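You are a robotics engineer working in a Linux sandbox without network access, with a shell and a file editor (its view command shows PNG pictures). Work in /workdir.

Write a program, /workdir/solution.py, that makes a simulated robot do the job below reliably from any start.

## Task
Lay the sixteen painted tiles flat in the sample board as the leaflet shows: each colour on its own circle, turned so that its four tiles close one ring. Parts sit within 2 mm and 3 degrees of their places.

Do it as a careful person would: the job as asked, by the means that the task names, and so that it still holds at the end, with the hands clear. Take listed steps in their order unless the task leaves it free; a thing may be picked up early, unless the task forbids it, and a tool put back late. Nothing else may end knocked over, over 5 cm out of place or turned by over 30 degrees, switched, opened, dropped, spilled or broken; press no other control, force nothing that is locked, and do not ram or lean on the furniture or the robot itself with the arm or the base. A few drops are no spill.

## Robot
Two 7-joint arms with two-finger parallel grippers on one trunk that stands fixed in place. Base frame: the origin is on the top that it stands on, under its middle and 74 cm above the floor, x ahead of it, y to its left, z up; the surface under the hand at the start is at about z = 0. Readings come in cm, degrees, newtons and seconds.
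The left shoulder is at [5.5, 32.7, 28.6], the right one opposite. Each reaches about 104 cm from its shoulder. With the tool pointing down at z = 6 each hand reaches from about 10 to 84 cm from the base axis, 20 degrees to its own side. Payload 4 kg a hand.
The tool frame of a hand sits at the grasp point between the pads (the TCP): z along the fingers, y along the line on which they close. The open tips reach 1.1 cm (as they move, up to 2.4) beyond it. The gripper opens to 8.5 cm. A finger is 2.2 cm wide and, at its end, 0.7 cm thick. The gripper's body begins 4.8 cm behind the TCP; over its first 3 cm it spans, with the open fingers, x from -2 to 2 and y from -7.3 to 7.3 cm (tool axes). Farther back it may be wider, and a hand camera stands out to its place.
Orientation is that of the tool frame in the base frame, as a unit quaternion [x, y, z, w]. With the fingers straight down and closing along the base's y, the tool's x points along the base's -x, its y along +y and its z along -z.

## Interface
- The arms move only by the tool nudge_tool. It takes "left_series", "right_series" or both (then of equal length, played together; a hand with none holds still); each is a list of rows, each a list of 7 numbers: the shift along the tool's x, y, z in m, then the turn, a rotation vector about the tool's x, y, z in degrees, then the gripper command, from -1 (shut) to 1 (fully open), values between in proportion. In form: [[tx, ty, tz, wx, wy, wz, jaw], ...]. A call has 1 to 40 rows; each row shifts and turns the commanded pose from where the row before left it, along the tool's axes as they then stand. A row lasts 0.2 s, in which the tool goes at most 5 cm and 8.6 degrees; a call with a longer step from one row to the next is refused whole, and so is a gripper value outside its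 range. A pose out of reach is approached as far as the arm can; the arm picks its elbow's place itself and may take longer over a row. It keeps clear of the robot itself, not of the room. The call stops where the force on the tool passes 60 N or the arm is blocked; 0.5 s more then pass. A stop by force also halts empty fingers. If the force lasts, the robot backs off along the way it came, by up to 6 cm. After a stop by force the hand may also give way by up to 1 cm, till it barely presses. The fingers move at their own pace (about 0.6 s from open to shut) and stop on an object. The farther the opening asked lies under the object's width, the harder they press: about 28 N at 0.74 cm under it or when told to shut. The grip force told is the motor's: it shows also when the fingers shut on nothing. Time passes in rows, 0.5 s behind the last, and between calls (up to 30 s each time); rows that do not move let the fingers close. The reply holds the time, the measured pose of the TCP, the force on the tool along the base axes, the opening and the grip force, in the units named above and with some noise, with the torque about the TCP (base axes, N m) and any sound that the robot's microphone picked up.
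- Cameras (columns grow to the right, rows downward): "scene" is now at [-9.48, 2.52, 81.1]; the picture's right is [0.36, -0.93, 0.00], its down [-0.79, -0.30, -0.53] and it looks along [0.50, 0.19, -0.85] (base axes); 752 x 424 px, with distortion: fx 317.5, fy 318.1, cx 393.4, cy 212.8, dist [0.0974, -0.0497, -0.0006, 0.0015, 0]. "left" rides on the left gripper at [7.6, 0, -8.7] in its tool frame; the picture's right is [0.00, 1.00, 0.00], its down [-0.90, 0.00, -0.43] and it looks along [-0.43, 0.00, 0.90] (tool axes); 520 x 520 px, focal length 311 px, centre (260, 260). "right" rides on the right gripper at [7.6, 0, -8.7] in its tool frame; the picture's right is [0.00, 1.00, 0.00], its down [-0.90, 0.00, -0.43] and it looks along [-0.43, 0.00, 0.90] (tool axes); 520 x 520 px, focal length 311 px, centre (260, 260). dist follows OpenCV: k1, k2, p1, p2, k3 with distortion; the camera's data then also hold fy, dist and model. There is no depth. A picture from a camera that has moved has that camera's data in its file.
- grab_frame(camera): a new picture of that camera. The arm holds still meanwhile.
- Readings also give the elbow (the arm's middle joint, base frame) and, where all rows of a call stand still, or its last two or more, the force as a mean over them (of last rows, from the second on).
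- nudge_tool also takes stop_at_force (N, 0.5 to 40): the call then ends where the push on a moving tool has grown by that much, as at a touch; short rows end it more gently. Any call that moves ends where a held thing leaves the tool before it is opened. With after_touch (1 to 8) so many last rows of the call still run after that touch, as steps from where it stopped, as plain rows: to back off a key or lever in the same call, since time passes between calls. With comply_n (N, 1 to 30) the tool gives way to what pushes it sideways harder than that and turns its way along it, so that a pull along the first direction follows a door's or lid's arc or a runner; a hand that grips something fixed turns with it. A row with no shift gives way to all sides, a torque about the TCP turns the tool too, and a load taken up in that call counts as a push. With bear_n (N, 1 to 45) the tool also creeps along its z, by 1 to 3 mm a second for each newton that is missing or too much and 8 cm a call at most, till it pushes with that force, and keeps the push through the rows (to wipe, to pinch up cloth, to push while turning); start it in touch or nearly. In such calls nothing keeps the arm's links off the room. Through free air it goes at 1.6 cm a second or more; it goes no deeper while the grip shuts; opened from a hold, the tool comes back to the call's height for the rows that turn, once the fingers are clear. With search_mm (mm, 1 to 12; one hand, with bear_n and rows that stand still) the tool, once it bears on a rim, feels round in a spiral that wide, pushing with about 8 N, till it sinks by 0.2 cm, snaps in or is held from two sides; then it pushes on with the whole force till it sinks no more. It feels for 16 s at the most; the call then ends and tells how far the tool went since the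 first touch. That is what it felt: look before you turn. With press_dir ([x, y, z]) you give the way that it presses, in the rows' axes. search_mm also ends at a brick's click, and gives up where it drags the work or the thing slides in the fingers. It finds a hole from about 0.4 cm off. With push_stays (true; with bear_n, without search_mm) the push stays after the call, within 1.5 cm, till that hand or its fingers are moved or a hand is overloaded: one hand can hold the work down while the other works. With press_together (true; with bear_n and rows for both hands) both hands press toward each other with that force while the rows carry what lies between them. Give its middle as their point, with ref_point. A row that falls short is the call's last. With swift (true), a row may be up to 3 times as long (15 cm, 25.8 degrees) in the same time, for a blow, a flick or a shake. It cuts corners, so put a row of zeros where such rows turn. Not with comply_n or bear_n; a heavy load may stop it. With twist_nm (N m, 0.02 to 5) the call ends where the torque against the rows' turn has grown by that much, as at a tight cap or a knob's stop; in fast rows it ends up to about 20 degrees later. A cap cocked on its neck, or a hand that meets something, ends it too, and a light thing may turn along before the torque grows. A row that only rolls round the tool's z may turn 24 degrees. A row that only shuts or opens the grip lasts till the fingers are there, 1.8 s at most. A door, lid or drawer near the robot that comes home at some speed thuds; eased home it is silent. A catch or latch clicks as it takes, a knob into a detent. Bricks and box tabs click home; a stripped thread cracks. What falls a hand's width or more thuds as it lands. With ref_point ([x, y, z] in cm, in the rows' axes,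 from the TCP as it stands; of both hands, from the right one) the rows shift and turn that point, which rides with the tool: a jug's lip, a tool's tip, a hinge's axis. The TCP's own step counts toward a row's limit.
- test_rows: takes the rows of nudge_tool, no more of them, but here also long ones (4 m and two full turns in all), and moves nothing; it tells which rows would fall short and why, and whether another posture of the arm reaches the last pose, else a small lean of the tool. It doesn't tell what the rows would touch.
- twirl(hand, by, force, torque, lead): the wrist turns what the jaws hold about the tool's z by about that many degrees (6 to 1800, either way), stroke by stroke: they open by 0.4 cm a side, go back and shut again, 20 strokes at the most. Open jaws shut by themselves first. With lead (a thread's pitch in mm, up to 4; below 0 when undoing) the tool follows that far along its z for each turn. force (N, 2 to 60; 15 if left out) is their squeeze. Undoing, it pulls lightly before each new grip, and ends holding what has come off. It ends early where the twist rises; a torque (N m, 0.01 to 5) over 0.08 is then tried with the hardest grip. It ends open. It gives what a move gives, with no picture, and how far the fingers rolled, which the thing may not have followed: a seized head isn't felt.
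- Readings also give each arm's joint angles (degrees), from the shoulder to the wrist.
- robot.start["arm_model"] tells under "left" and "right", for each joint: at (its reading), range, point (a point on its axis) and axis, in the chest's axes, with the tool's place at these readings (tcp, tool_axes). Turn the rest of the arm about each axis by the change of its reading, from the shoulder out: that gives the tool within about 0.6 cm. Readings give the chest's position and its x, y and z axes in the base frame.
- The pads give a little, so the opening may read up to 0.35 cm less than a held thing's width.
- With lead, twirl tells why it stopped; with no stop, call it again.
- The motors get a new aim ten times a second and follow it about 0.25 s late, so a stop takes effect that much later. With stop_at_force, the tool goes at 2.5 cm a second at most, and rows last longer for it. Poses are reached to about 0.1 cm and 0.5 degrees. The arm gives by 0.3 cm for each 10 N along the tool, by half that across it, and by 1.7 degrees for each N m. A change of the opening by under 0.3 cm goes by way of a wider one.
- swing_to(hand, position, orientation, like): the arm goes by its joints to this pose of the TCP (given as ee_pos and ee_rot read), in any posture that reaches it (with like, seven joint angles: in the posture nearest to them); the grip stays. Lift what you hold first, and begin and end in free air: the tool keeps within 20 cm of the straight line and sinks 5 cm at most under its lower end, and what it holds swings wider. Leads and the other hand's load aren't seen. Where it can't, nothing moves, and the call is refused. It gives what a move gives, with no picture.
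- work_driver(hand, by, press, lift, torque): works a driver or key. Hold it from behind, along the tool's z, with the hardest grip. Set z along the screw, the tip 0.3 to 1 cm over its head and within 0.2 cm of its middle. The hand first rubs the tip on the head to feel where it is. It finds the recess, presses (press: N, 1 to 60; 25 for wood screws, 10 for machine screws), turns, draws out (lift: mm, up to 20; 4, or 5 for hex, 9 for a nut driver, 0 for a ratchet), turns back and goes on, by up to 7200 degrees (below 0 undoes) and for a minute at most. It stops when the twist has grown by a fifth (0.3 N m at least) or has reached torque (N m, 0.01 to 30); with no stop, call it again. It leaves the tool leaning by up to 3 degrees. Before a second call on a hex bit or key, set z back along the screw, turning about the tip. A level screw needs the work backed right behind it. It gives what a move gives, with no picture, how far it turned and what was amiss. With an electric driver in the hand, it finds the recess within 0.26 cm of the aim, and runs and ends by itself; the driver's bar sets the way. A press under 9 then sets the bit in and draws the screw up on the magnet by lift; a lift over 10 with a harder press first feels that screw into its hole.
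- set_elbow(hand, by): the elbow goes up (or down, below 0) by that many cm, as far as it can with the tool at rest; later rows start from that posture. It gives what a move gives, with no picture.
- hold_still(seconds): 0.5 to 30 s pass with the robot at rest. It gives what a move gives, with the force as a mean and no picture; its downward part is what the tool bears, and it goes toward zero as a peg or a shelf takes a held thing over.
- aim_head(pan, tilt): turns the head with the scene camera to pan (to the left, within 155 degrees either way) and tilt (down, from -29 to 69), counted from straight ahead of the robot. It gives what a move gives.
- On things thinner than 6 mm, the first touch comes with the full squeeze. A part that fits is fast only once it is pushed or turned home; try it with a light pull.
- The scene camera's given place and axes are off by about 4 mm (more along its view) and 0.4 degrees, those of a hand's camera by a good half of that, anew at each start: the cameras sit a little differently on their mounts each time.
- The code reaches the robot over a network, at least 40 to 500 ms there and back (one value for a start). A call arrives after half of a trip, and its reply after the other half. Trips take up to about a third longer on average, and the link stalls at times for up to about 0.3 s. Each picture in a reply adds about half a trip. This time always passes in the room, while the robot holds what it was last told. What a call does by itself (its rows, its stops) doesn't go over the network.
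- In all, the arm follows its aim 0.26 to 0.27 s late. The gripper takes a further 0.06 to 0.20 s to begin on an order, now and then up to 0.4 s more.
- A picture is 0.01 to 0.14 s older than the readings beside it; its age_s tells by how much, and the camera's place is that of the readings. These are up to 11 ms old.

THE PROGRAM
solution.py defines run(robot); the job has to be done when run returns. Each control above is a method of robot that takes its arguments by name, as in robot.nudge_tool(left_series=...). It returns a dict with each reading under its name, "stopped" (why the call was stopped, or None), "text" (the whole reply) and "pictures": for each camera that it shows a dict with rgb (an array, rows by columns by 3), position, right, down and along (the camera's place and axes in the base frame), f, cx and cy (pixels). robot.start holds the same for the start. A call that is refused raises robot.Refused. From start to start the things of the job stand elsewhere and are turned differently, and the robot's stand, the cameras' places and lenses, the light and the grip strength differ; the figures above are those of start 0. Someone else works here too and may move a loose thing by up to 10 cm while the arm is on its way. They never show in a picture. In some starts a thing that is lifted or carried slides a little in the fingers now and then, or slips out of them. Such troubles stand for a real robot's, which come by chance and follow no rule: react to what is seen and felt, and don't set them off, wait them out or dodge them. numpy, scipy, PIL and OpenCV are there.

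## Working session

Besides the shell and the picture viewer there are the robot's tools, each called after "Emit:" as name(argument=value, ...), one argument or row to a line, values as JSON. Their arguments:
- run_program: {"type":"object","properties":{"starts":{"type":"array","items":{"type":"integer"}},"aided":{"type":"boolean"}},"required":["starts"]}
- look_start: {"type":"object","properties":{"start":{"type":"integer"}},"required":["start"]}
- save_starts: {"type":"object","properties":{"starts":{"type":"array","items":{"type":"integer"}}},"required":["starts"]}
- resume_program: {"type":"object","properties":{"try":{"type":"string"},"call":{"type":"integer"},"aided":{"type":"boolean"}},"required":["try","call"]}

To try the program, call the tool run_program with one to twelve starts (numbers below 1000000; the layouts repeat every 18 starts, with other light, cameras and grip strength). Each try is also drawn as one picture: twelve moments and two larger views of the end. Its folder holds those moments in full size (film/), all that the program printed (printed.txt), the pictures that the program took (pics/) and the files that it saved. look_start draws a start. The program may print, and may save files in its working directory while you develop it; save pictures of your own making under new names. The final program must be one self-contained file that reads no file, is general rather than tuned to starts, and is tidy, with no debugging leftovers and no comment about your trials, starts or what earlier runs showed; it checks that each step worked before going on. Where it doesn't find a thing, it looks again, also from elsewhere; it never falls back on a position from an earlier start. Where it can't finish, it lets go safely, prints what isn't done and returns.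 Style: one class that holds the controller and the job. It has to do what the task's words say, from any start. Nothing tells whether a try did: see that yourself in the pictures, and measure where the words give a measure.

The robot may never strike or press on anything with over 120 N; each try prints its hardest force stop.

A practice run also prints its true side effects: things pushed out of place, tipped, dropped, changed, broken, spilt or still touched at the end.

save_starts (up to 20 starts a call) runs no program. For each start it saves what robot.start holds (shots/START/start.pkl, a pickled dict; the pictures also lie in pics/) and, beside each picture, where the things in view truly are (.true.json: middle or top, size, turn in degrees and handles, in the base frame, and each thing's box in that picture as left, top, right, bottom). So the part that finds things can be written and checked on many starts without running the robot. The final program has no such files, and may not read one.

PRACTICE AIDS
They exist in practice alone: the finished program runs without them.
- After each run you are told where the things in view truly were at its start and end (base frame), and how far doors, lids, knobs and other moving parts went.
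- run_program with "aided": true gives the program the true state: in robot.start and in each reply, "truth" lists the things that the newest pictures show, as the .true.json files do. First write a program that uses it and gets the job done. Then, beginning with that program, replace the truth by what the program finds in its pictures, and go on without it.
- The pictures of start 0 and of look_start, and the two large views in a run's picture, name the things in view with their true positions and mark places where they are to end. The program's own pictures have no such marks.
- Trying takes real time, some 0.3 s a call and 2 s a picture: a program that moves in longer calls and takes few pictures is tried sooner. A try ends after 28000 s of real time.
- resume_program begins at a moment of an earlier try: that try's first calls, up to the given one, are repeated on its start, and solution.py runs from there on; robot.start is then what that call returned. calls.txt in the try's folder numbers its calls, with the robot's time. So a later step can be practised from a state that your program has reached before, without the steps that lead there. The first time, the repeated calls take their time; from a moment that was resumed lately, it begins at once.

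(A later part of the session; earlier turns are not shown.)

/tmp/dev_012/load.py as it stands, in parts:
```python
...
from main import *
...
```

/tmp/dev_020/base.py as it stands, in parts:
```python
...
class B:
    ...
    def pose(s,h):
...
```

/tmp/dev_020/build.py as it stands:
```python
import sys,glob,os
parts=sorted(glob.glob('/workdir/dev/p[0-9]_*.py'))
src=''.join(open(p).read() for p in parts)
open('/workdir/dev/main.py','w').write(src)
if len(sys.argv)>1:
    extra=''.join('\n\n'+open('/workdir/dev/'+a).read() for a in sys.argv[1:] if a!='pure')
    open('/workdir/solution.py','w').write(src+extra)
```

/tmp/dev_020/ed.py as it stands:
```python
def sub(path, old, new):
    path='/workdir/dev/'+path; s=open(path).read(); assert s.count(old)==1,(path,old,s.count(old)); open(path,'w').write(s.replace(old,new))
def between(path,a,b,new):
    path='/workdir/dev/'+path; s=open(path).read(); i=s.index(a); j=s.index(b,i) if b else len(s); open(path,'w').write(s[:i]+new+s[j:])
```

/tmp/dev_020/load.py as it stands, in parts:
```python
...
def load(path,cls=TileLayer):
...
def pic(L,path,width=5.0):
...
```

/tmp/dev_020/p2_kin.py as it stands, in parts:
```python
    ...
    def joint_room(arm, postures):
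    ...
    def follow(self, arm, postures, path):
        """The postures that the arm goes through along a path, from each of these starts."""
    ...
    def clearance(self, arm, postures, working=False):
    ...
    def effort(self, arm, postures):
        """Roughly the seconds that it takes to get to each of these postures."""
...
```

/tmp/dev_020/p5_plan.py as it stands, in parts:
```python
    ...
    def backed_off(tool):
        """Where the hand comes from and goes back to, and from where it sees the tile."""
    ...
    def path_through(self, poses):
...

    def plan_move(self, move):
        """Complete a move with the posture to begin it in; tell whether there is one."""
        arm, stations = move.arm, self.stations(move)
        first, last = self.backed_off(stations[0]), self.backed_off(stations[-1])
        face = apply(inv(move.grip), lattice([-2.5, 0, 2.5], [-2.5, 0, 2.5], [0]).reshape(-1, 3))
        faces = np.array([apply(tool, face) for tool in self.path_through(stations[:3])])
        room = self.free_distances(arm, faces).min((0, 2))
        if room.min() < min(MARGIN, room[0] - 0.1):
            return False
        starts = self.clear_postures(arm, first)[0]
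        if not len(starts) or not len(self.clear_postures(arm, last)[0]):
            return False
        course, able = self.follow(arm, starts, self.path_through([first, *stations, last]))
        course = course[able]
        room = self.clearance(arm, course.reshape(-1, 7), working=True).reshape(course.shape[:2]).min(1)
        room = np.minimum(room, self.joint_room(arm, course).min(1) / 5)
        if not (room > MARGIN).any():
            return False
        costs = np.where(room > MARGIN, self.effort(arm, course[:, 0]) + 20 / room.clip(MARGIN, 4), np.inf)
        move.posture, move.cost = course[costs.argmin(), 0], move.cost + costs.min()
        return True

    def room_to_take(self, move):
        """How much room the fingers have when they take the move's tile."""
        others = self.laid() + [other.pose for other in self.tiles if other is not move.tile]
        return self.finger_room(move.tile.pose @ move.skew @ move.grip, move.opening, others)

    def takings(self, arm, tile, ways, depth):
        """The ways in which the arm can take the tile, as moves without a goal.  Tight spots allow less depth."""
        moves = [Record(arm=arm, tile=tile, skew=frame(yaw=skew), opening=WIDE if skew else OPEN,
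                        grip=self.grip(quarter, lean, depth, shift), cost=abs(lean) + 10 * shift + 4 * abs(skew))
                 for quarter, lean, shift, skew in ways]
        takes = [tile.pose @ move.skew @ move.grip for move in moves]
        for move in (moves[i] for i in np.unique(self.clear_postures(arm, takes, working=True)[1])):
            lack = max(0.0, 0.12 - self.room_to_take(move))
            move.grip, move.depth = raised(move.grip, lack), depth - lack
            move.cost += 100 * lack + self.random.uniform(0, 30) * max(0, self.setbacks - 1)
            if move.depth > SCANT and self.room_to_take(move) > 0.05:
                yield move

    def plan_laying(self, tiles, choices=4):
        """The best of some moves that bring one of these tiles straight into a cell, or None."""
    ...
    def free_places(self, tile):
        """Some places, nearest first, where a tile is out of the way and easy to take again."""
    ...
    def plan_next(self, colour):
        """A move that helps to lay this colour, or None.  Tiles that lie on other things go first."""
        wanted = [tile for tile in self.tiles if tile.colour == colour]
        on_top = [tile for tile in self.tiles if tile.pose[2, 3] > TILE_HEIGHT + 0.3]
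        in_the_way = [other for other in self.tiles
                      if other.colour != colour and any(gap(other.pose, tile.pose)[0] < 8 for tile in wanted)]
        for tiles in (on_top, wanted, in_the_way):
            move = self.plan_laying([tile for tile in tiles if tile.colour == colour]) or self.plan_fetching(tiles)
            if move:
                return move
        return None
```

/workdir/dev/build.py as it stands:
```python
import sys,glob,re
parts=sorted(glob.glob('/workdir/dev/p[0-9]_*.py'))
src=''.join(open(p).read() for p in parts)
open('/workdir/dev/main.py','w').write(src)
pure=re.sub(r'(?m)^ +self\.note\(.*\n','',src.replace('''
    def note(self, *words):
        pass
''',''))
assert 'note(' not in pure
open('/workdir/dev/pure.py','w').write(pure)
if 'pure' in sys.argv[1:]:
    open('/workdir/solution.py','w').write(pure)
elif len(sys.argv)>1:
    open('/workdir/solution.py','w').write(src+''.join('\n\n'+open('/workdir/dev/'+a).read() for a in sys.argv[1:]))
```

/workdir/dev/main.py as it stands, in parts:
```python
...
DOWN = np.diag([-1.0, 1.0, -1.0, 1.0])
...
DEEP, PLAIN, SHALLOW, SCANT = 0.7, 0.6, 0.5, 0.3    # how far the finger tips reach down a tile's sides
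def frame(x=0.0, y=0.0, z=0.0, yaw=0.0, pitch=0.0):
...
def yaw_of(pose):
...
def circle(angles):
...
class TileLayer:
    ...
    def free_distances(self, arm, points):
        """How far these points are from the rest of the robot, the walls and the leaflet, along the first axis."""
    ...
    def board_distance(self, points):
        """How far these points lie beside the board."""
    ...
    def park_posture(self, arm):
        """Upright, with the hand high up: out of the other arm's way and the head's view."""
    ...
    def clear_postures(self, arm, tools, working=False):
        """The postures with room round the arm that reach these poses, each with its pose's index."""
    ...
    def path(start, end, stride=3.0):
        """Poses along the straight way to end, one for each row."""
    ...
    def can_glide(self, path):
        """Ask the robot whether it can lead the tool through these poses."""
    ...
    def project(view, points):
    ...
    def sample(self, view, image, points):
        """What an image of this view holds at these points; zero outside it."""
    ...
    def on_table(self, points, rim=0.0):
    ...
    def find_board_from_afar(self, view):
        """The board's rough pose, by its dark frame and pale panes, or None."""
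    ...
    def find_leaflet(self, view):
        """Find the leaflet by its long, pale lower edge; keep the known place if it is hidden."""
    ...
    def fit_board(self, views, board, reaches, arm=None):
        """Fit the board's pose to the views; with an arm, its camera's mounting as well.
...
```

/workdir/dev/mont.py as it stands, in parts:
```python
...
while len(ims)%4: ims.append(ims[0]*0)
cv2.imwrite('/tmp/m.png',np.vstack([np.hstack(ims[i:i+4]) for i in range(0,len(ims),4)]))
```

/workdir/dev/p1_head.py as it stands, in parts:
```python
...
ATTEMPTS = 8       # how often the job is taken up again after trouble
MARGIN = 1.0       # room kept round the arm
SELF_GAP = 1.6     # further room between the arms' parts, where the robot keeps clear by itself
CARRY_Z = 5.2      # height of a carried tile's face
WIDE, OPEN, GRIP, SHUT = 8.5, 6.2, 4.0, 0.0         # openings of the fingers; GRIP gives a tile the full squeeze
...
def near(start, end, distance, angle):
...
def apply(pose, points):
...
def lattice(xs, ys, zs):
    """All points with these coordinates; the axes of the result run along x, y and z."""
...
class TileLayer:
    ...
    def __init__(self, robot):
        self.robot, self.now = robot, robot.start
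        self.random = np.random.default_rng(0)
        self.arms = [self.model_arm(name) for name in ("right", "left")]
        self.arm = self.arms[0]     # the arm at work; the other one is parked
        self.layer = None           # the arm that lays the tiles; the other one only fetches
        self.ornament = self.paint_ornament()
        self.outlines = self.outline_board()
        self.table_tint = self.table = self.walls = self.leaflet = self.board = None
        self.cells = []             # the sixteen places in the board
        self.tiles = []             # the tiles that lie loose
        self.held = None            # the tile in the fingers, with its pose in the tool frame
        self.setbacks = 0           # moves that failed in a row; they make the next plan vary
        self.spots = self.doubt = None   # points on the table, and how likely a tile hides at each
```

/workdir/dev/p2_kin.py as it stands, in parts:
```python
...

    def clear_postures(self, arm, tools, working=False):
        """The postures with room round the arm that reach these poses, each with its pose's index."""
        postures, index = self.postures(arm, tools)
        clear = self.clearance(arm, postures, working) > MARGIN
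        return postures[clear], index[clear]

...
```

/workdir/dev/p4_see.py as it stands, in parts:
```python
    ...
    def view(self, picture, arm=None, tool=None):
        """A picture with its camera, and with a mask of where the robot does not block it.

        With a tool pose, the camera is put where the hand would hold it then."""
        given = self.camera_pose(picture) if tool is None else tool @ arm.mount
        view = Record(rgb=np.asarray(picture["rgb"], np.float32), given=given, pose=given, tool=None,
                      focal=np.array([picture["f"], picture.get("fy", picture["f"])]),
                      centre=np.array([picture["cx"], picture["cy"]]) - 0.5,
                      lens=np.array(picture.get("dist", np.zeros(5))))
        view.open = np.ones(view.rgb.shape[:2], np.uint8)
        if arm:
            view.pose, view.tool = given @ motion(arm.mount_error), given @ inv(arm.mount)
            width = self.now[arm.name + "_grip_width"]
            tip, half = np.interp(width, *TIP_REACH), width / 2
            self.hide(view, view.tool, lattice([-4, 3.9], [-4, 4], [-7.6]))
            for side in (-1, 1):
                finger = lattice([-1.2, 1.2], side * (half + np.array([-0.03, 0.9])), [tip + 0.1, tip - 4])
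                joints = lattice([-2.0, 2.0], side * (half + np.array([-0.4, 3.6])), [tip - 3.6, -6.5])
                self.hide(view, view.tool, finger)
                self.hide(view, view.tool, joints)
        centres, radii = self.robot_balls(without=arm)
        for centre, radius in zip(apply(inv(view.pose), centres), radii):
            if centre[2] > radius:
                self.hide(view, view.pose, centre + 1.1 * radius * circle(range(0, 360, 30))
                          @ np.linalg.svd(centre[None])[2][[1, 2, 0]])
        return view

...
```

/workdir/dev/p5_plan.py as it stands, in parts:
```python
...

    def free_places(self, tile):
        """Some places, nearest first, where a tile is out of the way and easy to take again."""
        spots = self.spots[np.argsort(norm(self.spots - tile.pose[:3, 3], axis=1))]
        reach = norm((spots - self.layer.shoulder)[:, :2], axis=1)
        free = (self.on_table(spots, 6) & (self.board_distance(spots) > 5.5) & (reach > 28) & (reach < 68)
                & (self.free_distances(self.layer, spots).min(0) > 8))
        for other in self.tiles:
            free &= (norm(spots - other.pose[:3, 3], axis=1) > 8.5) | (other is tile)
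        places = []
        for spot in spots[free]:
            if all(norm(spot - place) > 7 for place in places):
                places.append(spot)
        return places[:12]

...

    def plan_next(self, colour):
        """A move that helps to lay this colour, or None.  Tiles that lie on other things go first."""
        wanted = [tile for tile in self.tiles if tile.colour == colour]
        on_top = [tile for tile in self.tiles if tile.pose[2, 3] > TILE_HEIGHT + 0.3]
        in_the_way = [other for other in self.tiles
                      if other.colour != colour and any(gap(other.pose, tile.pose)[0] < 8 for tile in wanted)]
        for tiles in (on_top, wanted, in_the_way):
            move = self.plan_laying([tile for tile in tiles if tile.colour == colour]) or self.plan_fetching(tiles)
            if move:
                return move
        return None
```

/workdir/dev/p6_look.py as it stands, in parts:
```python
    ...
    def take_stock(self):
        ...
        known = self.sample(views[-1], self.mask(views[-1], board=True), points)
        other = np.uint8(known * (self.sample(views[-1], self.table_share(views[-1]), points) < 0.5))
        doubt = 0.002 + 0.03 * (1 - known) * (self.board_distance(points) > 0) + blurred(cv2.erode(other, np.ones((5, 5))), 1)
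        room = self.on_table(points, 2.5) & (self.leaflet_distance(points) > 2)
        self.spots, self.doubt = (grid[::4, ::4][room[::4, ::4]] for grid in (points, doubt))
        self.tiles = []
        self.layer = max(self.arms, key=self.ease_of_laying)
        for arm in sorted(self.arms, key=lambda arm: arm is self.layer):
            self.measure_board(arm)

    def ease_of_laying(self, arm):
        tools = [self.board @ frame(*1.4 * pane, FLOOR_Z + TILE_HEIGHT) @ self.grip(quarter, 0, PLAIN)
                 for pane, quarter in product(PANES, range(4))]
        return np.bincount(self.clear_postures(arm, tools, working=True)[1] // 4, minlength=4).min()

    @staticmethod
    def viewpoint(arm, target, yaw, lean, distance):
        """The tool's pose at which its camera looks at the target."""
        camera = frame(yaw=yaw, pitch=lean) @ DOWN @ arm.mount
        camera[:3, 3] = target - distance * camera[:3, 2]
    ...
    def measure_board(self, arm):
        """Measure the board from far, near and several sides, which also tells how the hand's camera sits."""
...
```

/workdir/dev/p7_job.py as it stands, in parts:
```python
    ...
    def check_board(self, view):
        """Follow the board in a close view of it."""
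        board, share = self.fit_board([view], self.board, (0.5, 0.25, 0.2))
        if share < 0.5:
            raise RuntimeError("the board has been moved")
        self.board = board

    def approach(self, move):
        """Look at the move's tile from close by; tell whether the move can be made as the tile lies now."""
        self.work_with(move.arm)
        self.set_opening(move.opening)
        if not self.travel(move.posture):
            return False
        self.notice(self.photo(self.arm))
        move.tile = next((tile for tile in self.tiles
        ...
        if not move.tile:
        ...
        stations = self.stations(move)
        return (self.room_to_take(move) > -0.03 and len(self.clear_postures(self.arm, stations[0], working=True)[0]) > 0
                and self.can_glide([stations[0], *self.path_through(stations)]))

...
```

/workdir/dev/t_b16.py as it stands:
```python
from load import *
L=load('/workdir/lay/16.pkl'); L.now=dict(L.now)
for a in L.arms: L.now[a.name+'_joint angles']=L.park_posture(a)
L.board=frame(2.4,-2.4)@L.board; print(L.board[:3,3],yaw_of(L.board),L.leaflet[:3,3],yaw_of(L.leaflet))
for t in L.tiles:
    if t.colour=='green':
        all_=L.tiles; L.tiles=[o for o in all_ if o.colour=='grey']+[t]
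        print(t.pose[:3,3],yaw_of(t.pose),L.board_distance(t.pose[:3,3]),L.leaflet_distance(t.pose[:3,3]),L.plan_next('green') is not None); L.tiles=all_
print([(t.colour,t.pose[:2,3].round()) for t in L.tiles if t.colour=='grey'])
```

```bash
cd /workdir; python3 - <<'E'
import sys; sys.path.insert(0,'/workdir/dev')
from ed import *
between('p5_plan.py','    def free_places(','    def plan_next(','''    def free_places(self, tile, handy):
        """Some free places for a tile, nearest first: handy ones to lay it from, or else just roomier ones."""
        spots = self.spots[np.argsort(norm(self.spots - tile.pose[:3, 3], axis=1))]
        reach, room = norm((spots - self.layer.shoulder)[:, :2], axis=1), self.free_distances(self.layer, spots).min(0)
        free = self.on_table(spots, 6) & (self.board_distance(spots) > 5.5) & (reach > 28)
        free &= (reach < 68) & (room > 8) if handy else room > room[0] + 3
        for other in self.tiles:
            free &= (norm(spots - other.pose[:3, 3], axis=1) > 8.5) | (other is tile)
        places = []
        for spot in spots[free]:
            if all(norm(spot - place) > 7 for place in places):
                places.append(spot)
        return places[:12]

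    def plan_fetching(self, tiles, handy):
        """A move that brings one of these tiles to a free place, or None."""
        ways = list(product(range(4), (0, 15, -15, 30, -30, 45, 55, 63), (0, 1.2), (0, 14, -14, 26, -26)))
        moves = []
        for tile, arm in product(tiles, self.arms):
            takings, places = self.takings(arm, tile, ways, DEEP), self.free_places(tile, handy)
            for taking, (rank, place), turn in product(takings, enumerate(places), (0, 35, -35, 80, -80)):
                move = Record(**vars(taking), cell=None, goal=frame(*place, yaw_of(tile.pose @ taking.skew) + turn))
                move.cost += 6 * rank + abs(turn) / 4 + 20 * (arm is not self.arm)
                moves.append(move)
        moves.sort(key=lambda move: move.cost)
        for move in filter(self.plan_move, moves[:2500]):
            move.tile.pose, now = move.goal, move.tile.pose
            useful = not handy or self.plan_laying([move.tile], choices=1)
            move.tile.pose = now
            if useful:
                return move
        return None

''')
sub('p5_plan.py','''            move = self.plan_laying([tile for tile in tiles if tile.colour == colour]) or self.plan_fetching(tiles)
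''','''            move = (self.plan_laying([tile for tile in tiles if tile.colour == colour])
                    or self.plan_fetching(tiles, handy=True) or self.plan_fetching(tiles, handy=False))
''')
sub('p7_job.py','if share < 0.5:','if share < 0.45:')
E
python3 dev/build.py; cd dev; cat > t_cases.py <<'E'
from load import *
for f in sys.argv[1:]:
  for p,colour,tiles in pickle.load(open(f,'rb')):
    L=load(p); L.now=dict(L.now)
    for a in L.arms: L.now[a.name+'_joint angles']=L.park_posture(a)
    L.arm=L.layer; L.tiles=tiles; t=tiles[-1]; out=[t.pose[:2,3].round(1).tolist()]; t0=time.time()
    for _ in range(5):
        m=L.plan_next(colour)
        if not m: out.append('FAIL'); break
        if m.cell: out.append('laid'); break
        m.tile.pose=m.goal; out.append((m.arm.name[0],m.tile is t,m.goal[:2,3].round().tolist()))
    print(p,*out,round(time.time()-t0),flush=True)
E
python3 t_b16.py; (OMP_NUM_THREADS=1 python3 t_cases.py ../lay/cases11.pk > /tmp/a.txt 2>&1 &  OMP_NUM_THREADS=1 python3 t_cases.py ../lay/cases12.pk > /tmp/b.txt 2>&1; wait); cat /tmp/a.txt /tmp/b.txt
```

```text
[48.44  0.13  0.  ] 0.11403803263640734 [48.5 19.5  0. ] 0.0
[9.48 5.04 0.9 ] 141.95639766209632 26.349492354445097 21.468336442367416 True
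[25.33 11.55  0.9 ] 56.635227008899136 10.482242732675482 7.583267346696432 True
[76.09 22.99  0.9 ] -172.94816460280896 15.095395562748296 5.389318679649992 True
[68.69  0.55  0.9 ] 92.07895563570706 7.647739335895482 17.36488065309285 True
[('grey', array([93., -6.])), ('grey', array([ 51., -23.])), ('grey', array([ 69., -10.])), ('grey', array([ 26., -15.]))]
../lay/1.pkl [79.7, 31.5] ('l', True, [84.0, 29.0]) ('l', True, [66.0, -1.0]) laid 14
../lay/1.pkl [15.2, 30.4] FAIL 2
../lay/1.pkl [15.0, 30.6] FAIL 4
../lay/1.pkl [79.0, 32.5] FAIL 2
../lay/1.pkl [74.7, 34.3] FAIL 3
../lay/2.pkl [5.0, 47.9] ('l', True, [4.0, 52.0]) ('l', True, [14.0, 54.0]) ('l', True, [30.0, -4.0]) laid 90
../lay/3.pkl [73.7, 31.9] FAIL 2
../lay/3.pkl [71.5, 30.0] FAIL 2
../lay/3.pkl [73.3, 34.2] FAIL 2
../lay/8.pkl [74.4, 24.7] FAIL 2
../lay/8.pkl [4.2, 4.3] FAIL 13
../lay/8.pkl [1.5, 6.2] FAIL 3
../lay/9.pkl [104.5, 3.2] FAIL 0
../lay/9.pkl [0.6, -6.0] FAIL 5
../lay/10.pkl [77.0, 25.8] FAIL 2
../lay/10.pkl [101.8, -2.4] ('r', True, [98.0, -2.0]) ('r', True, [28.0, -10.0]) laid 5
../lay/10.pkl [103.5, 2.2] FAIL 1
../lay/11.pkl [-1.1, -25.1] FAIL 7
../lay/12.pkl [-1.2, -5.6] FAIL 5
../lay/12.pkl [0.0, -5.7] FAIL 4
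../lay/12.pkl [-2.0, -5.2] FAIL 4
../lay/12.pkl [4.8, -1.8] FAIL 14
../lay/13.pkl [19.4, 33.7] FAIL 3
../lay/13.pkl [14.9, 34.7] FAIL 2
../lay/13.pkl [18.3, 27.9] FAIL 3
../lay/13.pkl [20.3, 28.8] FAIL 3
../lay/13.pkl [15.4, 34.5] FAIL 3
../lay/13.pkl [20.5, 26.2] FAIL 3
../lay/13.pkl [16.1, 31.4] FAIL 2
../lay/15.pkl [-2.5, -26.6] FAIL 2
../lay/15.pkl [-0.0, -26.2] FAIL 2
../lay/15.pkl [7.7, 67.3] FAIL 15
../lay/16.pkl [22.8, 28.7] FAIL 3
../lay/16.pkl [76.1, 30.8] FAIL 2
../lay/17.pkl [15.4, 31.1] FAIL 3
../lay/17.pkl [3.4, 4.0] FAIL 3
../lay/17.pkl [22.2, 27.5] FAIL 5
```

```bash
cd /workdir/dev; cat > t_drag.py <<'E'
from load import *
for f in sys.argv[1:]:
  for p,colour,tiles in pickle.load(open(f,'rb')):
    L=load(p); L.now=dict(L.now)
    for a in L.arms: L.now[a.name+'_joint angles']=L.park_posture(a)
    L.arm=L.layer; L.tiles=tiles; t=tiles[-1]; out=[p[7:],t.pose[:2,3].round(1).tolist()]; t0=time.time()
    ways=np.array(list(product(range(0,360,15),(0,20,35,50,62),range(0,360,45))))
    tools=np.array([frame(*t.pose[:3,3],y,l)@frame(x=0)@DOWN@frame(yaw=r,z=-2.4) for y,l,r in ways])
    for a in L.arms:
        q,i=L.clear_postures(a,tools,True); w=ways[np.unique(i)]
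        out.append((a.name[0],len(w),int(w[:,1].min()) if len(w) else None))
    print(*out,round(time.time()-t0),flush=True)
E
(OMP_NUM_THREADS=1 python3 t_drag.py ../lay/cases11.pk > /tmp/a.txt 2>&1 &  OMP_NUM_THREADS=1 python3 t_drag.py ../lay/cases12.pk > /tmp/b.txt 2>&1; wait); cat /tmp/a.txt /tmp/b.txt
```

```text
1.pkl [79.7, 31.5] ('r', 0, None) ('l', 9, 20) 3
1.pkl [15.2, 30.4] ('r', 4, 20) ('l', 2, 35) 3
1.pkl [15.0, 30.6] ('r', 3, 20) ('l', 1, 35) 5
1.pkl [79.0, 32.5] ('r', 0, None) ('l', 4, 20) 3
1.pkl [74.7, 34.3] ('r', 0, None) ('l', 0, None) 2
2.pkl [5.0, 47.9] ('r', 1, 35) ('l', 84, 20) 3
3.pkl [73.7, 31.9] ('r', 0, None) ('l', 3, 20) 2
3.pkl [71.5, 30.0] ('r', 0, None) ('l', 2, 20) 3
3.pkl [73.3, 34.2] ('r', 0, None) ('l', 2, 20) 5
8.pkl [74.4, 24.7] ('r', 0, None) ('l', 5, 20) 3
8.pkl [4.2, 4.3] ('r', 7, 35) ('l', 2, 50) 5
8.pkl [1.5, 6.2] ('r', 5, 20) ('l', 0, None) 5
9.pkl [104.5, 3.2] ('r', 0, None) ('l', 0, None) 0
9.pkl [0.6, -6.0] ('r', 0, None) ('l', 1, 35) 5
10.pkl [77.0, 25.8] ('r', 0, None) ('l', 1, 35) 4
10.pkl [101.8, -2.4] ('r', 2, 62) ('l', 0, None) 0
10.pkl [103.5, 2.2] ('r', 0, None) ('l', 0, None) 0
11.pkl [-1.1, -25.1] ('r', 6, 35) ('l', 16, 20) 4
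12.pkl [-1.2, -5.6] ('r', 0, None) ('l', 0, None) 5
12.pkl [0.0, -5.7] ('r', 0, None) ('l', 0, None) 8
12.pkl [-2.0, -5.2] ('r', 0, None) ('l', 0, None) 5
12.pkl [4.8, -1.8] ('r', 0, None) ('l', 0, None) 4
13.pkl [19.4, 33.7] ('r', 0, None) ('l', 0, None) 4
13.pkl [14.9, 34.7] ('r', 0, None) ('l', 0, None) 3
13.pkl [18.3, 27.9] ('r', 14, 20) ('l', 2, 35) 7
13.pkl [20.3, 28.8] ('r', 4, 20) ('l', 0, None) 6
13.pkl [15.4, 34.5] ('r', 0, None) ('l', 0, None) 3
13.pkl [20.5, 26.2] ('r', 12, 20) ('l', 2, 35) 3
13.pkl [16.1, 31.4] ('r', 1, 35) ('l', 0, None) 2
15.pkl [-2.5, -26.6] ('r', 0, None) ('l', 2, 35) 4
15.pkl [-0.0, -26.2] ('r', 1, 35) ('l', 2, 35) 3
15.pkl [7.7, 67.3] ('r', 0, None) ('l', 17, 20) 2
16.pkl [22.8, 28.7] ('r', 4, 35) ('l', 2, 35) 5
16.pkl [76.1, 30.8] ('r', 0, None) ('l', 1, 35) 3
17.pkl [15.4, 31.1] ('r', 4, 20) ('l', 0, None) 3
17.pkl [3.4, 4.0] ('r', 1, 62) ('l', 0, None) 9
17.pkl [22.2, 27.5] ('r', 20, 20) ('l', 4, 35) 3
```

```bash
cd /workdir; python3 - <<'E'
import sys; sys.path.insert(0,'/workdir/dev')
from ed import *
sub('p1_head.py','MARGIN = 1.0       # room kept round the arm\n','MARGIN = 1.0       # room kept round the arm\nSQUEEZES = (0.4, 0.0)   # room that will do for fetching a tile that cannot be got otherwise\n')
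sub('p2_kin.py','def clear_postures(self, arm, tools, working=False):','def clear_postures(self, arm, tools, working=False, margin=MARGIN):')
sub('p2_kin.py','clear = self.clearance(arm, postures, working) > MARGIN','clear = self.clearance(arm, postures, working) > margin')
between('p5_plan.py','    def plan_move(','    def room_to_take(','''    def plan_move(self, move):
        """Complete a move with the posture to begin it in; tell whether there is one."""
        arm, stations = move.arm, self.stations(move)
        first, last = self.backed_off(stations[0]), self.backed_off(stations[-1])
        face = apply(inv(move.grip), lattice([-2.5, 0, 2.5], [-2.5, 0, 2.5], [0]).reshape(-1, 3))
        faces = np.array([apply(tool, face) for tool in self.path_through(stations[:3])])
        room = self.free_distances(arm, faces).min((0, 2))
        if room.min() < min(move.margin, room[0] - 0.1):
            return False
        starts = self.clear_postures(arm, first, margin=move.margin)[0]
        if not len(starts) or not len(self.clear_postures(arm, last)[0]):
            return False
        course, able = self.follow(arm, starts, self.path_through([first, *stations, last]))
        course = course[able]
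        room = self.clearance(arm, course.reshape(-1, 7), working=True).reshape(course.shape[:2]).min(1)
        room = np.minimum(room, self.joint_room(arm, course).min(1) / 5)
        if not (room > move.margin).any():
            return False
        costs = np.where(room > move.margin, self.effort(arm, course[:, 0]) + 20 / room.clip(0.1, 4), np.inf)
        move.posture, move.cost = course[costs.argmin(), 0], move.cost + costs.min()
        return True

''')
sub('p5_plan.py','def takings(self, arm, tile, ways, depth):','def takings(self, arm, tile, ways, depth, margin=MARGIN):')
sub('p5_plan.py','opening=WIDE if skew else OPEN,\n','opening=WIDE if skew else OPEN, margin=margin,\n')
sub('p5_plan.py','self.clear_postures(arm, takes, working=True)[1]','self.clear_postures(arm, takes, working=True, margin=margin)[1]')
sub('p5_plan.py','def plan_fetching(self, tiles, handy):','def plan_fetching(self, tiles, handy, margin):')
sub('p5_plan.py','self.takings(arm, tile, ways, DEEP), self','self.takings(arm, tile, ways, DEEP, margin), self')
between('p5_plan.py','        for tiles in (on_top, wanted','            if move:\n                return move\n        return None\n','''        for margin, tiles in product((MARGIN, *SQUEEZES), (on_top, wanted, in_the_way)):
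            move = (self.plan_laying([tile for tile in tiles if tile.colour == colour])
                    or self.plan_fetching(tiles, True, margin) or self.plan_fetching(tiles, False, margin))
''')
sub('p7_job.py','''        return (self.room_to_take(move) > -0.03 and len(self.clear_postures(self.arm, stations[0], working=True)[0]) > 0
                and self.can_glide([stations[0], *self.path_through(stations)]))''','''        postures = self.clear_postures(self.arm, stations[0], working=True, margin=move.margin)[0]
        return (len(postures) > 0 and self.room_to_take(move) > -0.03
                and self.can_glide([stations[0], *self.path_through(stations)]))''')
E
python3 dev/build.py; cd dev; sed -i "s/out.append((m.arm.name\[0\],m.tile is t,/out.append((m.arm.name[0],m.margin,m.tile is t,/" t_cases.py; (OMP_NUM_THREADS=1 python3 t_cases.py ../lay/cases11.pk > /tmp/a.txt 2>&1 &  OMP_NUM_THREADS=1 python3 t_cases.py ../lay/cases12.pk > /tmp/b.txt 2>&1; wait); cat /tmp/a.txt /tmp/b.txt; cd ..; for d in runs/019* runs/02[01]*; do n=${d##*start}; echo "$((n%18)) $(grep -m1 'leaflet score' $d/log.txt | sed 's/.*\[//')"; done | sort -n | tr '\n' ';'
```

```text
../lay/1.pkl [79.7, 31.5] ('l', 1.0, True, [84.0, 29.0]) ('l', 1.0, True, [66.0, -1.0]) laid 15
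../lay/1.pkl [15.2, 30.4] ('r', 0.4, True, [18.0, 23.0]) laid 4
../lay/1.pkl [15.0, 30.6] ('r', 0.4, True, [18.0, 23.0]) laid 7
../lay/1.pkl [79.0, 32.5] ('l', 0.4, True, [84.0, 29.0]) ('l', 1.0, True, [66.0, -1.0]) laid 13
../lay/1.pkl [74.7, 34.3] FAIL 6
../lay/2.pkl [5.0, 47.9] ('l', 1.0, True, [4.0, 52.0]) ('l', 1.0, True, [14.0, 54.0]) ('l', 1.0, True, [30.0, -4.0]) laid 90
../lay/3.pkl [73.7, 31.9] ('l', 0.4, True, [77.0, 32.0]) ('l', 1.0, True, [51.0, -16.0]) laid 7
../lay/3.pkl [71.5, 30.0] FAIL 8
../lay/3.pkl [73.3, 34.2] ('l', 0.0, True, [77.0, 26.0]) ('l', 1.0, True, [51.0, -16.0]) laid 13
../lay/8.pkl [74.4, 24.7] ('l', 0.4, True, [74.0, 10.0]) laid 4
../lay/8.pkl [4.2, 4.3] ('r', 0.4, True, [8.0, 10.0]) laid 18
../lay/8.pkl [1.5, 6.2] ('r', 0.4, True, [4.0, 12.0]) laid 8
../lay/9.pkl [104.5, 3.2] FAIL 1
../lay/9.pkl [0.6, -6.0] ('l', 0.4, True, [12.0, -5.0]) laid 6
../lay/10.pkl [77.0, 25.8] ('l', 0.0, True, [68.0, 10.0]) laid 5
../lay/10.pkl [101.8, -2.4] ('r', 1.0, True, [98.0, -2.0]) ('r', 1.0, True, [28.0, -10.0]) laid 6
../lay/10.pkl [103.5, 2.2] FAIL 5
../lay/11.pkl [-1.1, -25.1] ('r', 0.4, True, [34.0, -26.0]) laid 10
../lay/12.pkl [-1.2, -5.6] FAIL 11
../lay/12.pkl [0.0, -5.7] ('l', 0.0, True, [12.0, -6.0]) laid 10
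../lay/12.pkl [-2.0, -5.2] FAIL 13
../lay/12.pkl [4.8, -1.8] ('r', 0.4, True, [12.0, -4.0]) laid 14
../lay/13.pkl [19.4, 33.7] FAIL 6
../lay/13.pkl [14.9, 34.7] FAIL 5
../lay/13.pkl [18.3, 27.9] FAIL 8
../lay/13.pkl [20.3, 28.8] ('l', 0.0, True, [18.0, 6.0]) laid 9
../lay/13.pkl [15.4, 34.5] FAIL 6
../lay/13.pkl [20.5, 26.2] ('r', 0.0, True, [24.0, 10.0]) laid 9
../lay/13.pkl [16.1, 31.4] FAIL 16
../lay/15.pkl [-2.5, -26.6] FAIL 15
../lay/15.pkl [-0.0, -26.2] ('r', 0.0, True, [22.0, -8.0]) laid 12
../lay/15.pkl [7.7, 67.3] ('l', 0.4, True, [16.0, 64.0]) ('l', 1.0, True, [26.0, 32.0]) laid 34
../lay/16.pkl [22.8, 28.7] ('r', 0.4, True, [16.0, 22.0]) laid 6
../lay/16.pkl [76.1, 30.8] FAIL 4
../lay/17.pkl [15.4, 31.1] ('r', 0.4, True, [18.0, 24.0]) laid 5
../lay/17.pkl [3.4, 4.0] ('r', 0.4, True, [12.0, 6.0]) laid 5
../lay/17.pkl [22.2, 27.5] ('r', 0.4, True, [20.0, 16.0]) laid 8
0 46.  20.5  0. ] 358.500;0 46. 20.  0.] 0.000;1 46.  19.5  0. ] 357.000;2 51.5 10.   0. ] 270.000;2 51.5 12.5  0. ] 270.000;3 47. 21.  0.] 3.000;8 47.5 20.   0. ] 358.500;8 48.  20.5  0. ] 0.000;8 48.  20.5  0. ] 0.000;10 49.  20.5  0. ] 0.000;10 50.  19.5  0. ] 0.000;10 50.5 19.5  0. ] 0.000;10 51.  19.5  0. ] 0.000;10 51.  19.5  0. ] 0.000;11 59. 21.  0.] 3.000;12 43.  19.5  0. ] 0.000;12 43.  20.5  0. ] 0.000;13 47.5 20.   0. ] 0.000;14 46.74 21.36  0.  ] 358.500;14 47.5 21.   0. ] 358.500;15 50.  15.5  0. ] 270.000;15 50.5 15.5  0. ] 270.000;15 50.5 16.   0. ] 270.000;15 50.5 16.5  0. ] 270.000;16 48. 20.  0.] 0.000;16 48.5 19.5  0. ] 0.000;17 48.  21.5  0. ] 357.000;17 48. 21.  0.] 357.000;
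```

```bash
cd /workdir/dev; cat > t_leaf.py <<'E'
from load import *
ims=[]
for run in sys.argv[1:]:
    L=load(f'/workdir/runs/{run}/survey.pkl'); L.now=dict(L.now)
    for a in L.arms: L.now[a.name+'_joint angles']=L.park_posture(a)
    f=sorted(glob.glob(f'/workdir/runs/{run}/pics/*scene.png'))[2]; v=pic(L,f); L.leaflet=None; L.find_leaflet(v); print(run,L.leaflet[:2,3],yaw_of(L.leaflet))
    pts=apply(L.leaflet,lattice(np.arange(-30,30,.08),np.arange(12,-8,-.08),[0])).transpose(1,0,2)
    im=np.ascontiguousarray(L.sample(v,v.rgb,pts)[:,:,::-1].astype(np.uint8))
    for x in (-21,21): cv2.circle(im,(int((x+30)/.08),150),2,(0,0,255),-1)
    cv2.putText(im,run,(5,20),0,.6,(0,0,255),2); ims.append(im)
cv2.imwrite('/tmp/m.png',np.vstack([np.hstack(ims[i:i+2]) for i in range(0,len(ims),2)]))
E
python3 t_leaf.py 019_start20 020_start38 020_start28 020_start46 021_start100 019_start28 021_start106 019_start16
```

```text
019_start20 [51.5 12.5] -90.00000000000001
020_start38 [51.5 10. ] -90.00000000000001
020_start28 [51.  19.5] 0.0
020_start46 [49.  20.5] 0.0
021_start100 [50.  19.5] 0.0
019_start28 [51.  19.5] 0.0
021_start106 [48. 20.] 0.0
019_start16 [48.5 19.5] 0.0
```

View /tmp/m.png

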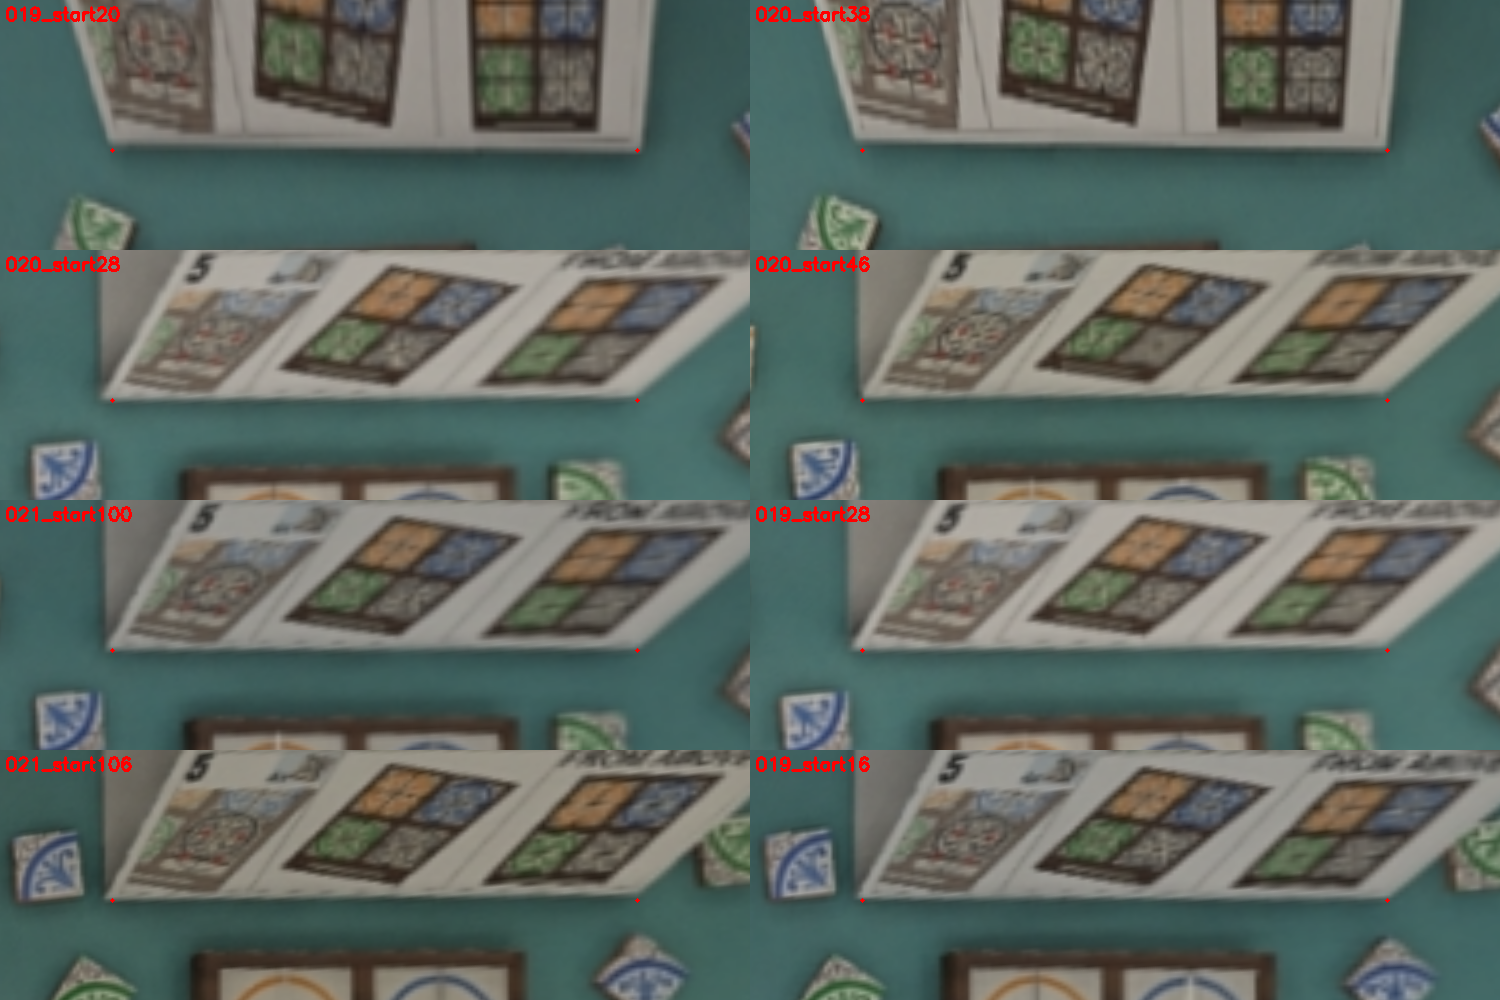

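```bash
cd /workdir/dev; cat > t_leaf2.py <<'E'
from load import *
res={}
for run in sorted(glob.glob('/workdir/runs/019*')+glob.glob('/workdir/runs/02[01]*')):
    if run.endswith('105'): continue
    L=load(f'{run}/survey.pkl'); L.now=dict(L.now)
    for a in L.arms: L.now[a.name+'_joint angles']=L.park_posture(a)
    f=sorted(glob.glob(f'{run}/pics/*scene.png'))[2]; v=pic(L,f); L.leaflet=None; L.find_leaflet(v)
    rough=L.find_board_from_afar(v); seen,share=L.fit_board([v],L.board,(2.0,1.0,0.6))
    res.setdefault(int(run.split('start')[1])%18,[]).append(np.r_[L.leaflet[:2,3],(L.leaflet+L.board-seen)[:2,3],(L.leaflet+L.board-rough)[:2,3],(L.board-seen)[:2,3],share])
for k,v in res.items():
    if len(v)>1: print(k,len(v),'range',np.ptp(v,axis=0)[:6],'max corr',abs(np.array(v)).max(0)[6:8],'mean corr',np.mean(v,0)[6:8],'share',np.min(v,0)[8].round(2))
E
python3 t_leaf2.py
```

```text
0 2 range [0.   0.5  0.28 0.25 0.09 0.05] max corr [1.23 0.44] mean corr [-1.09  0.32] share 0.93
12 2 range [27.5   5.   27.13  5.66 27.34  5.6 ] max corr [0.73 1.07] mean corr [0.54 0.74] share 0.99
14 2 range [0.76 0.36 0.34 0.28 0.01 0.01] max corr [0.86 0.06] mean corr [-0.65  0.02] share 1.0
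16 2 range [0.5  0.5  0.27 0.04 0.09 0.05] max corr [0.18 0.39] mean corr [ 0.06 -0.16] share 1.0
17 2 range [0.   0.5  0.46 0.22 0.59 0.05] max corr [0.25 0.66] mean corr [-0.02 -0.3 ] share 1.0
2 2 range [0.   2.5  0.32 0.6  0.15 0.9 ] max corr [0.47 0.98] mean corr [-0.31  0.03] share 1.0
10 5 range [2.   1.   0.5  0.33 0.5  0.41] max corr [1.06 0.75] mean corr [-0.61  0.31] share 0.98
15 3 range [0.   1.   0.2  0.59 0.59 0.51] max corr [0.23 0.93] mean corr [-0.15 -0.21] share 1.0
8 3 range [0.5  0.5  0.09 0.03 0.06 0.07] max corr [0.45 0.87] mean corr [-0.26  0.55] share 1.0
```

```bash
cd /workdir; ls runs/019_start12/pics/*scene.png runs/021_start102/pics/*scene.png | sed 's/.*runs//' | grep -E '/0[0-4]' | tr '\n' ' '; grep -m3 -E "leaflet score|board score" runs/019_start12/log.txt runs/021_start102/log.txt; python3 - <<'E'
import sys; sys.path.insert(0,'/workdir/dev')
from ed import *
sub('p1_head.py','''        self.cells = []  ''','''        self.head_error = frame()   # what the given place of the head's camera is off by
        self.cells = []  ''')
sub('p4_see.py','given=given, pose=given, tool=None,\n                      focal','given=given, pose=self.head_error @ given,\n                      tool=None, focal')
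sub('p6_look.py','''            self.measure_board(arm)

''','''            self.measure_board(arm)
        self.correct_head(views[-1])

    def correct_head(self, view):
        """Make the head's view agree with the board as the hands have measured it."""
        seen, share = self.fit_board([view], self.board, (2.0, 1.0, 0.6))
        if share > 0.7 and near(seen, self.board, 1.8, 2):
            shift = frame(*(self.board - seen)[:2, 3])
            self.head_error, self.leaflet = shift @ self.head_error, shift @ self.leaflet

''')
E
python3 dev/build.py
```

```text
/019_start12/pics/000_scene.png /019_start12/pics/005_scene.png /019_start12/pics/012_scene.png /019_start12/pics/044_scene.png /019_start12/pics/062_scene.png /019_start12/pics/075_scene.png /019_start12/pics/089_scene.png /019_start12/pics/104_scene.png /019_start12/pics/120_scene.png /019_start12/pics/134_scene.png /019_start12/pics/148_scene.png /019_start12/pics/164_scene.png /019_start12/pics/178_scene.png /019_start12/pics/194_scene.png /019_start12/pics/209_scene.png /019_start12/pics/223_scene.png /019_start12/pics/236_scene.png /019_start12/pics/249_scene.png /019_start12/pics/265_scene.png /019_start12/pics/279_scene.png /019_start12/pics/292_scene.png /019_start12/pics/307_scene.png /019_start12/pics/323_scene.png /021_start102/pics/000_scene.png /021_start102/pics/005_scene.png /021_start102/pics/012_scene.png /021_start102/pics/056_scene.png /021_start102/pics/081_scene.png /021_start102/pics/100_scene.png /021_start102/pics/119_scene.png /021_start102/pics/137_scene.png /021_start102/pics/157_scene.png /021_start102/pics/176_scene.png /021_start102/pics/195_scene.png /021_start102/pics/214_scene.png /021_start102/pics/235_scene.png /021_start102/pics/255_scene.png /021_start102/pics/272_scene.png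 /021_start102/pics/290_scene.png /021_start102/pics/308_scene.png /021_start102/pics/329_scene.png /021_start102/pics/347_scene.png /021_start102/pics/362_scene.png /021_start102/pics/388_scene.png /021_start102/pics/405_scene.png /021_start102/pics/425_scene.png /021_start102/pics/432_scene.png runs/019_start12/log.txt:31s/47r/2c #7 board score 1.210
runs/019_start12/log.txt:31s/48r/3c #7 leaflet score 0.838 0.600 [43.  19.5  0. ] 0.000
runs/019_start12/log.txt:101s/182r/27c #31 leaflet score 0.672 0.822 [43.  19.5  0. ] 0.000
runs/021_start102/log.txt:30s/38r/2c #7 board score 1.293
runs/021_start102/log.txt:30s/39r/3c #7 leaflet score 0.871 0.600 [43.  20.5  0. ] 0.000
runs/021_start102/log.txt:128s/263r/37c #40 leaflet score 0.842 0.992 [42.5 20.5  0. ] 0.000
```

```bash
cd /workdir/dev; cat > t_leaf3.py <<'E'
from load import *
class D(TileLayer):
    def note(s,*w): print(*w)
ims=[]
for run in sys.argv[1:]:
    L=load(f'/workdir/runs/{run}/survey.pkl',D); L.now=dict(L.now)
    for a in L.arms: L.now[a.name+'_joint angles']=L.park_posture(a)
    f=sorted(glob.glob(f'/workdir/runs/{run}/pics/*scene.png'))[2]; v=pic(L,f); L.leaflet=None; L.find_leaflet(v); print(run,L.leaflet[:2,3],yaw_of(L.leaflet))
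    im=np.ascontiguousarray(v.rgb[:,:,::-1].astype(np.uint8)); im[v.open==0]//=2
    cv2.polylines(im,[np.int32(L.project(v,apply(L.leaflet,[(-21,0,0),(21,0,0),(21,3,0)])))],False,(0,0,255),1); ims.append(im)
cv2.imwrite('/tmp/m.png',np.hstack(ims))
E
python3 t_leaf3.py 019_start12 021_start102
```

```text
leaflet score 0.6757382 0.6 [70.5 25.5  0. ] 40.5
019_start12 [70.5 25.5] 40.5
leaflet score 0.840535 0.6 [43.  20.5  0. ] 0.0
021_start102 [43.  20.5] 0.0
```

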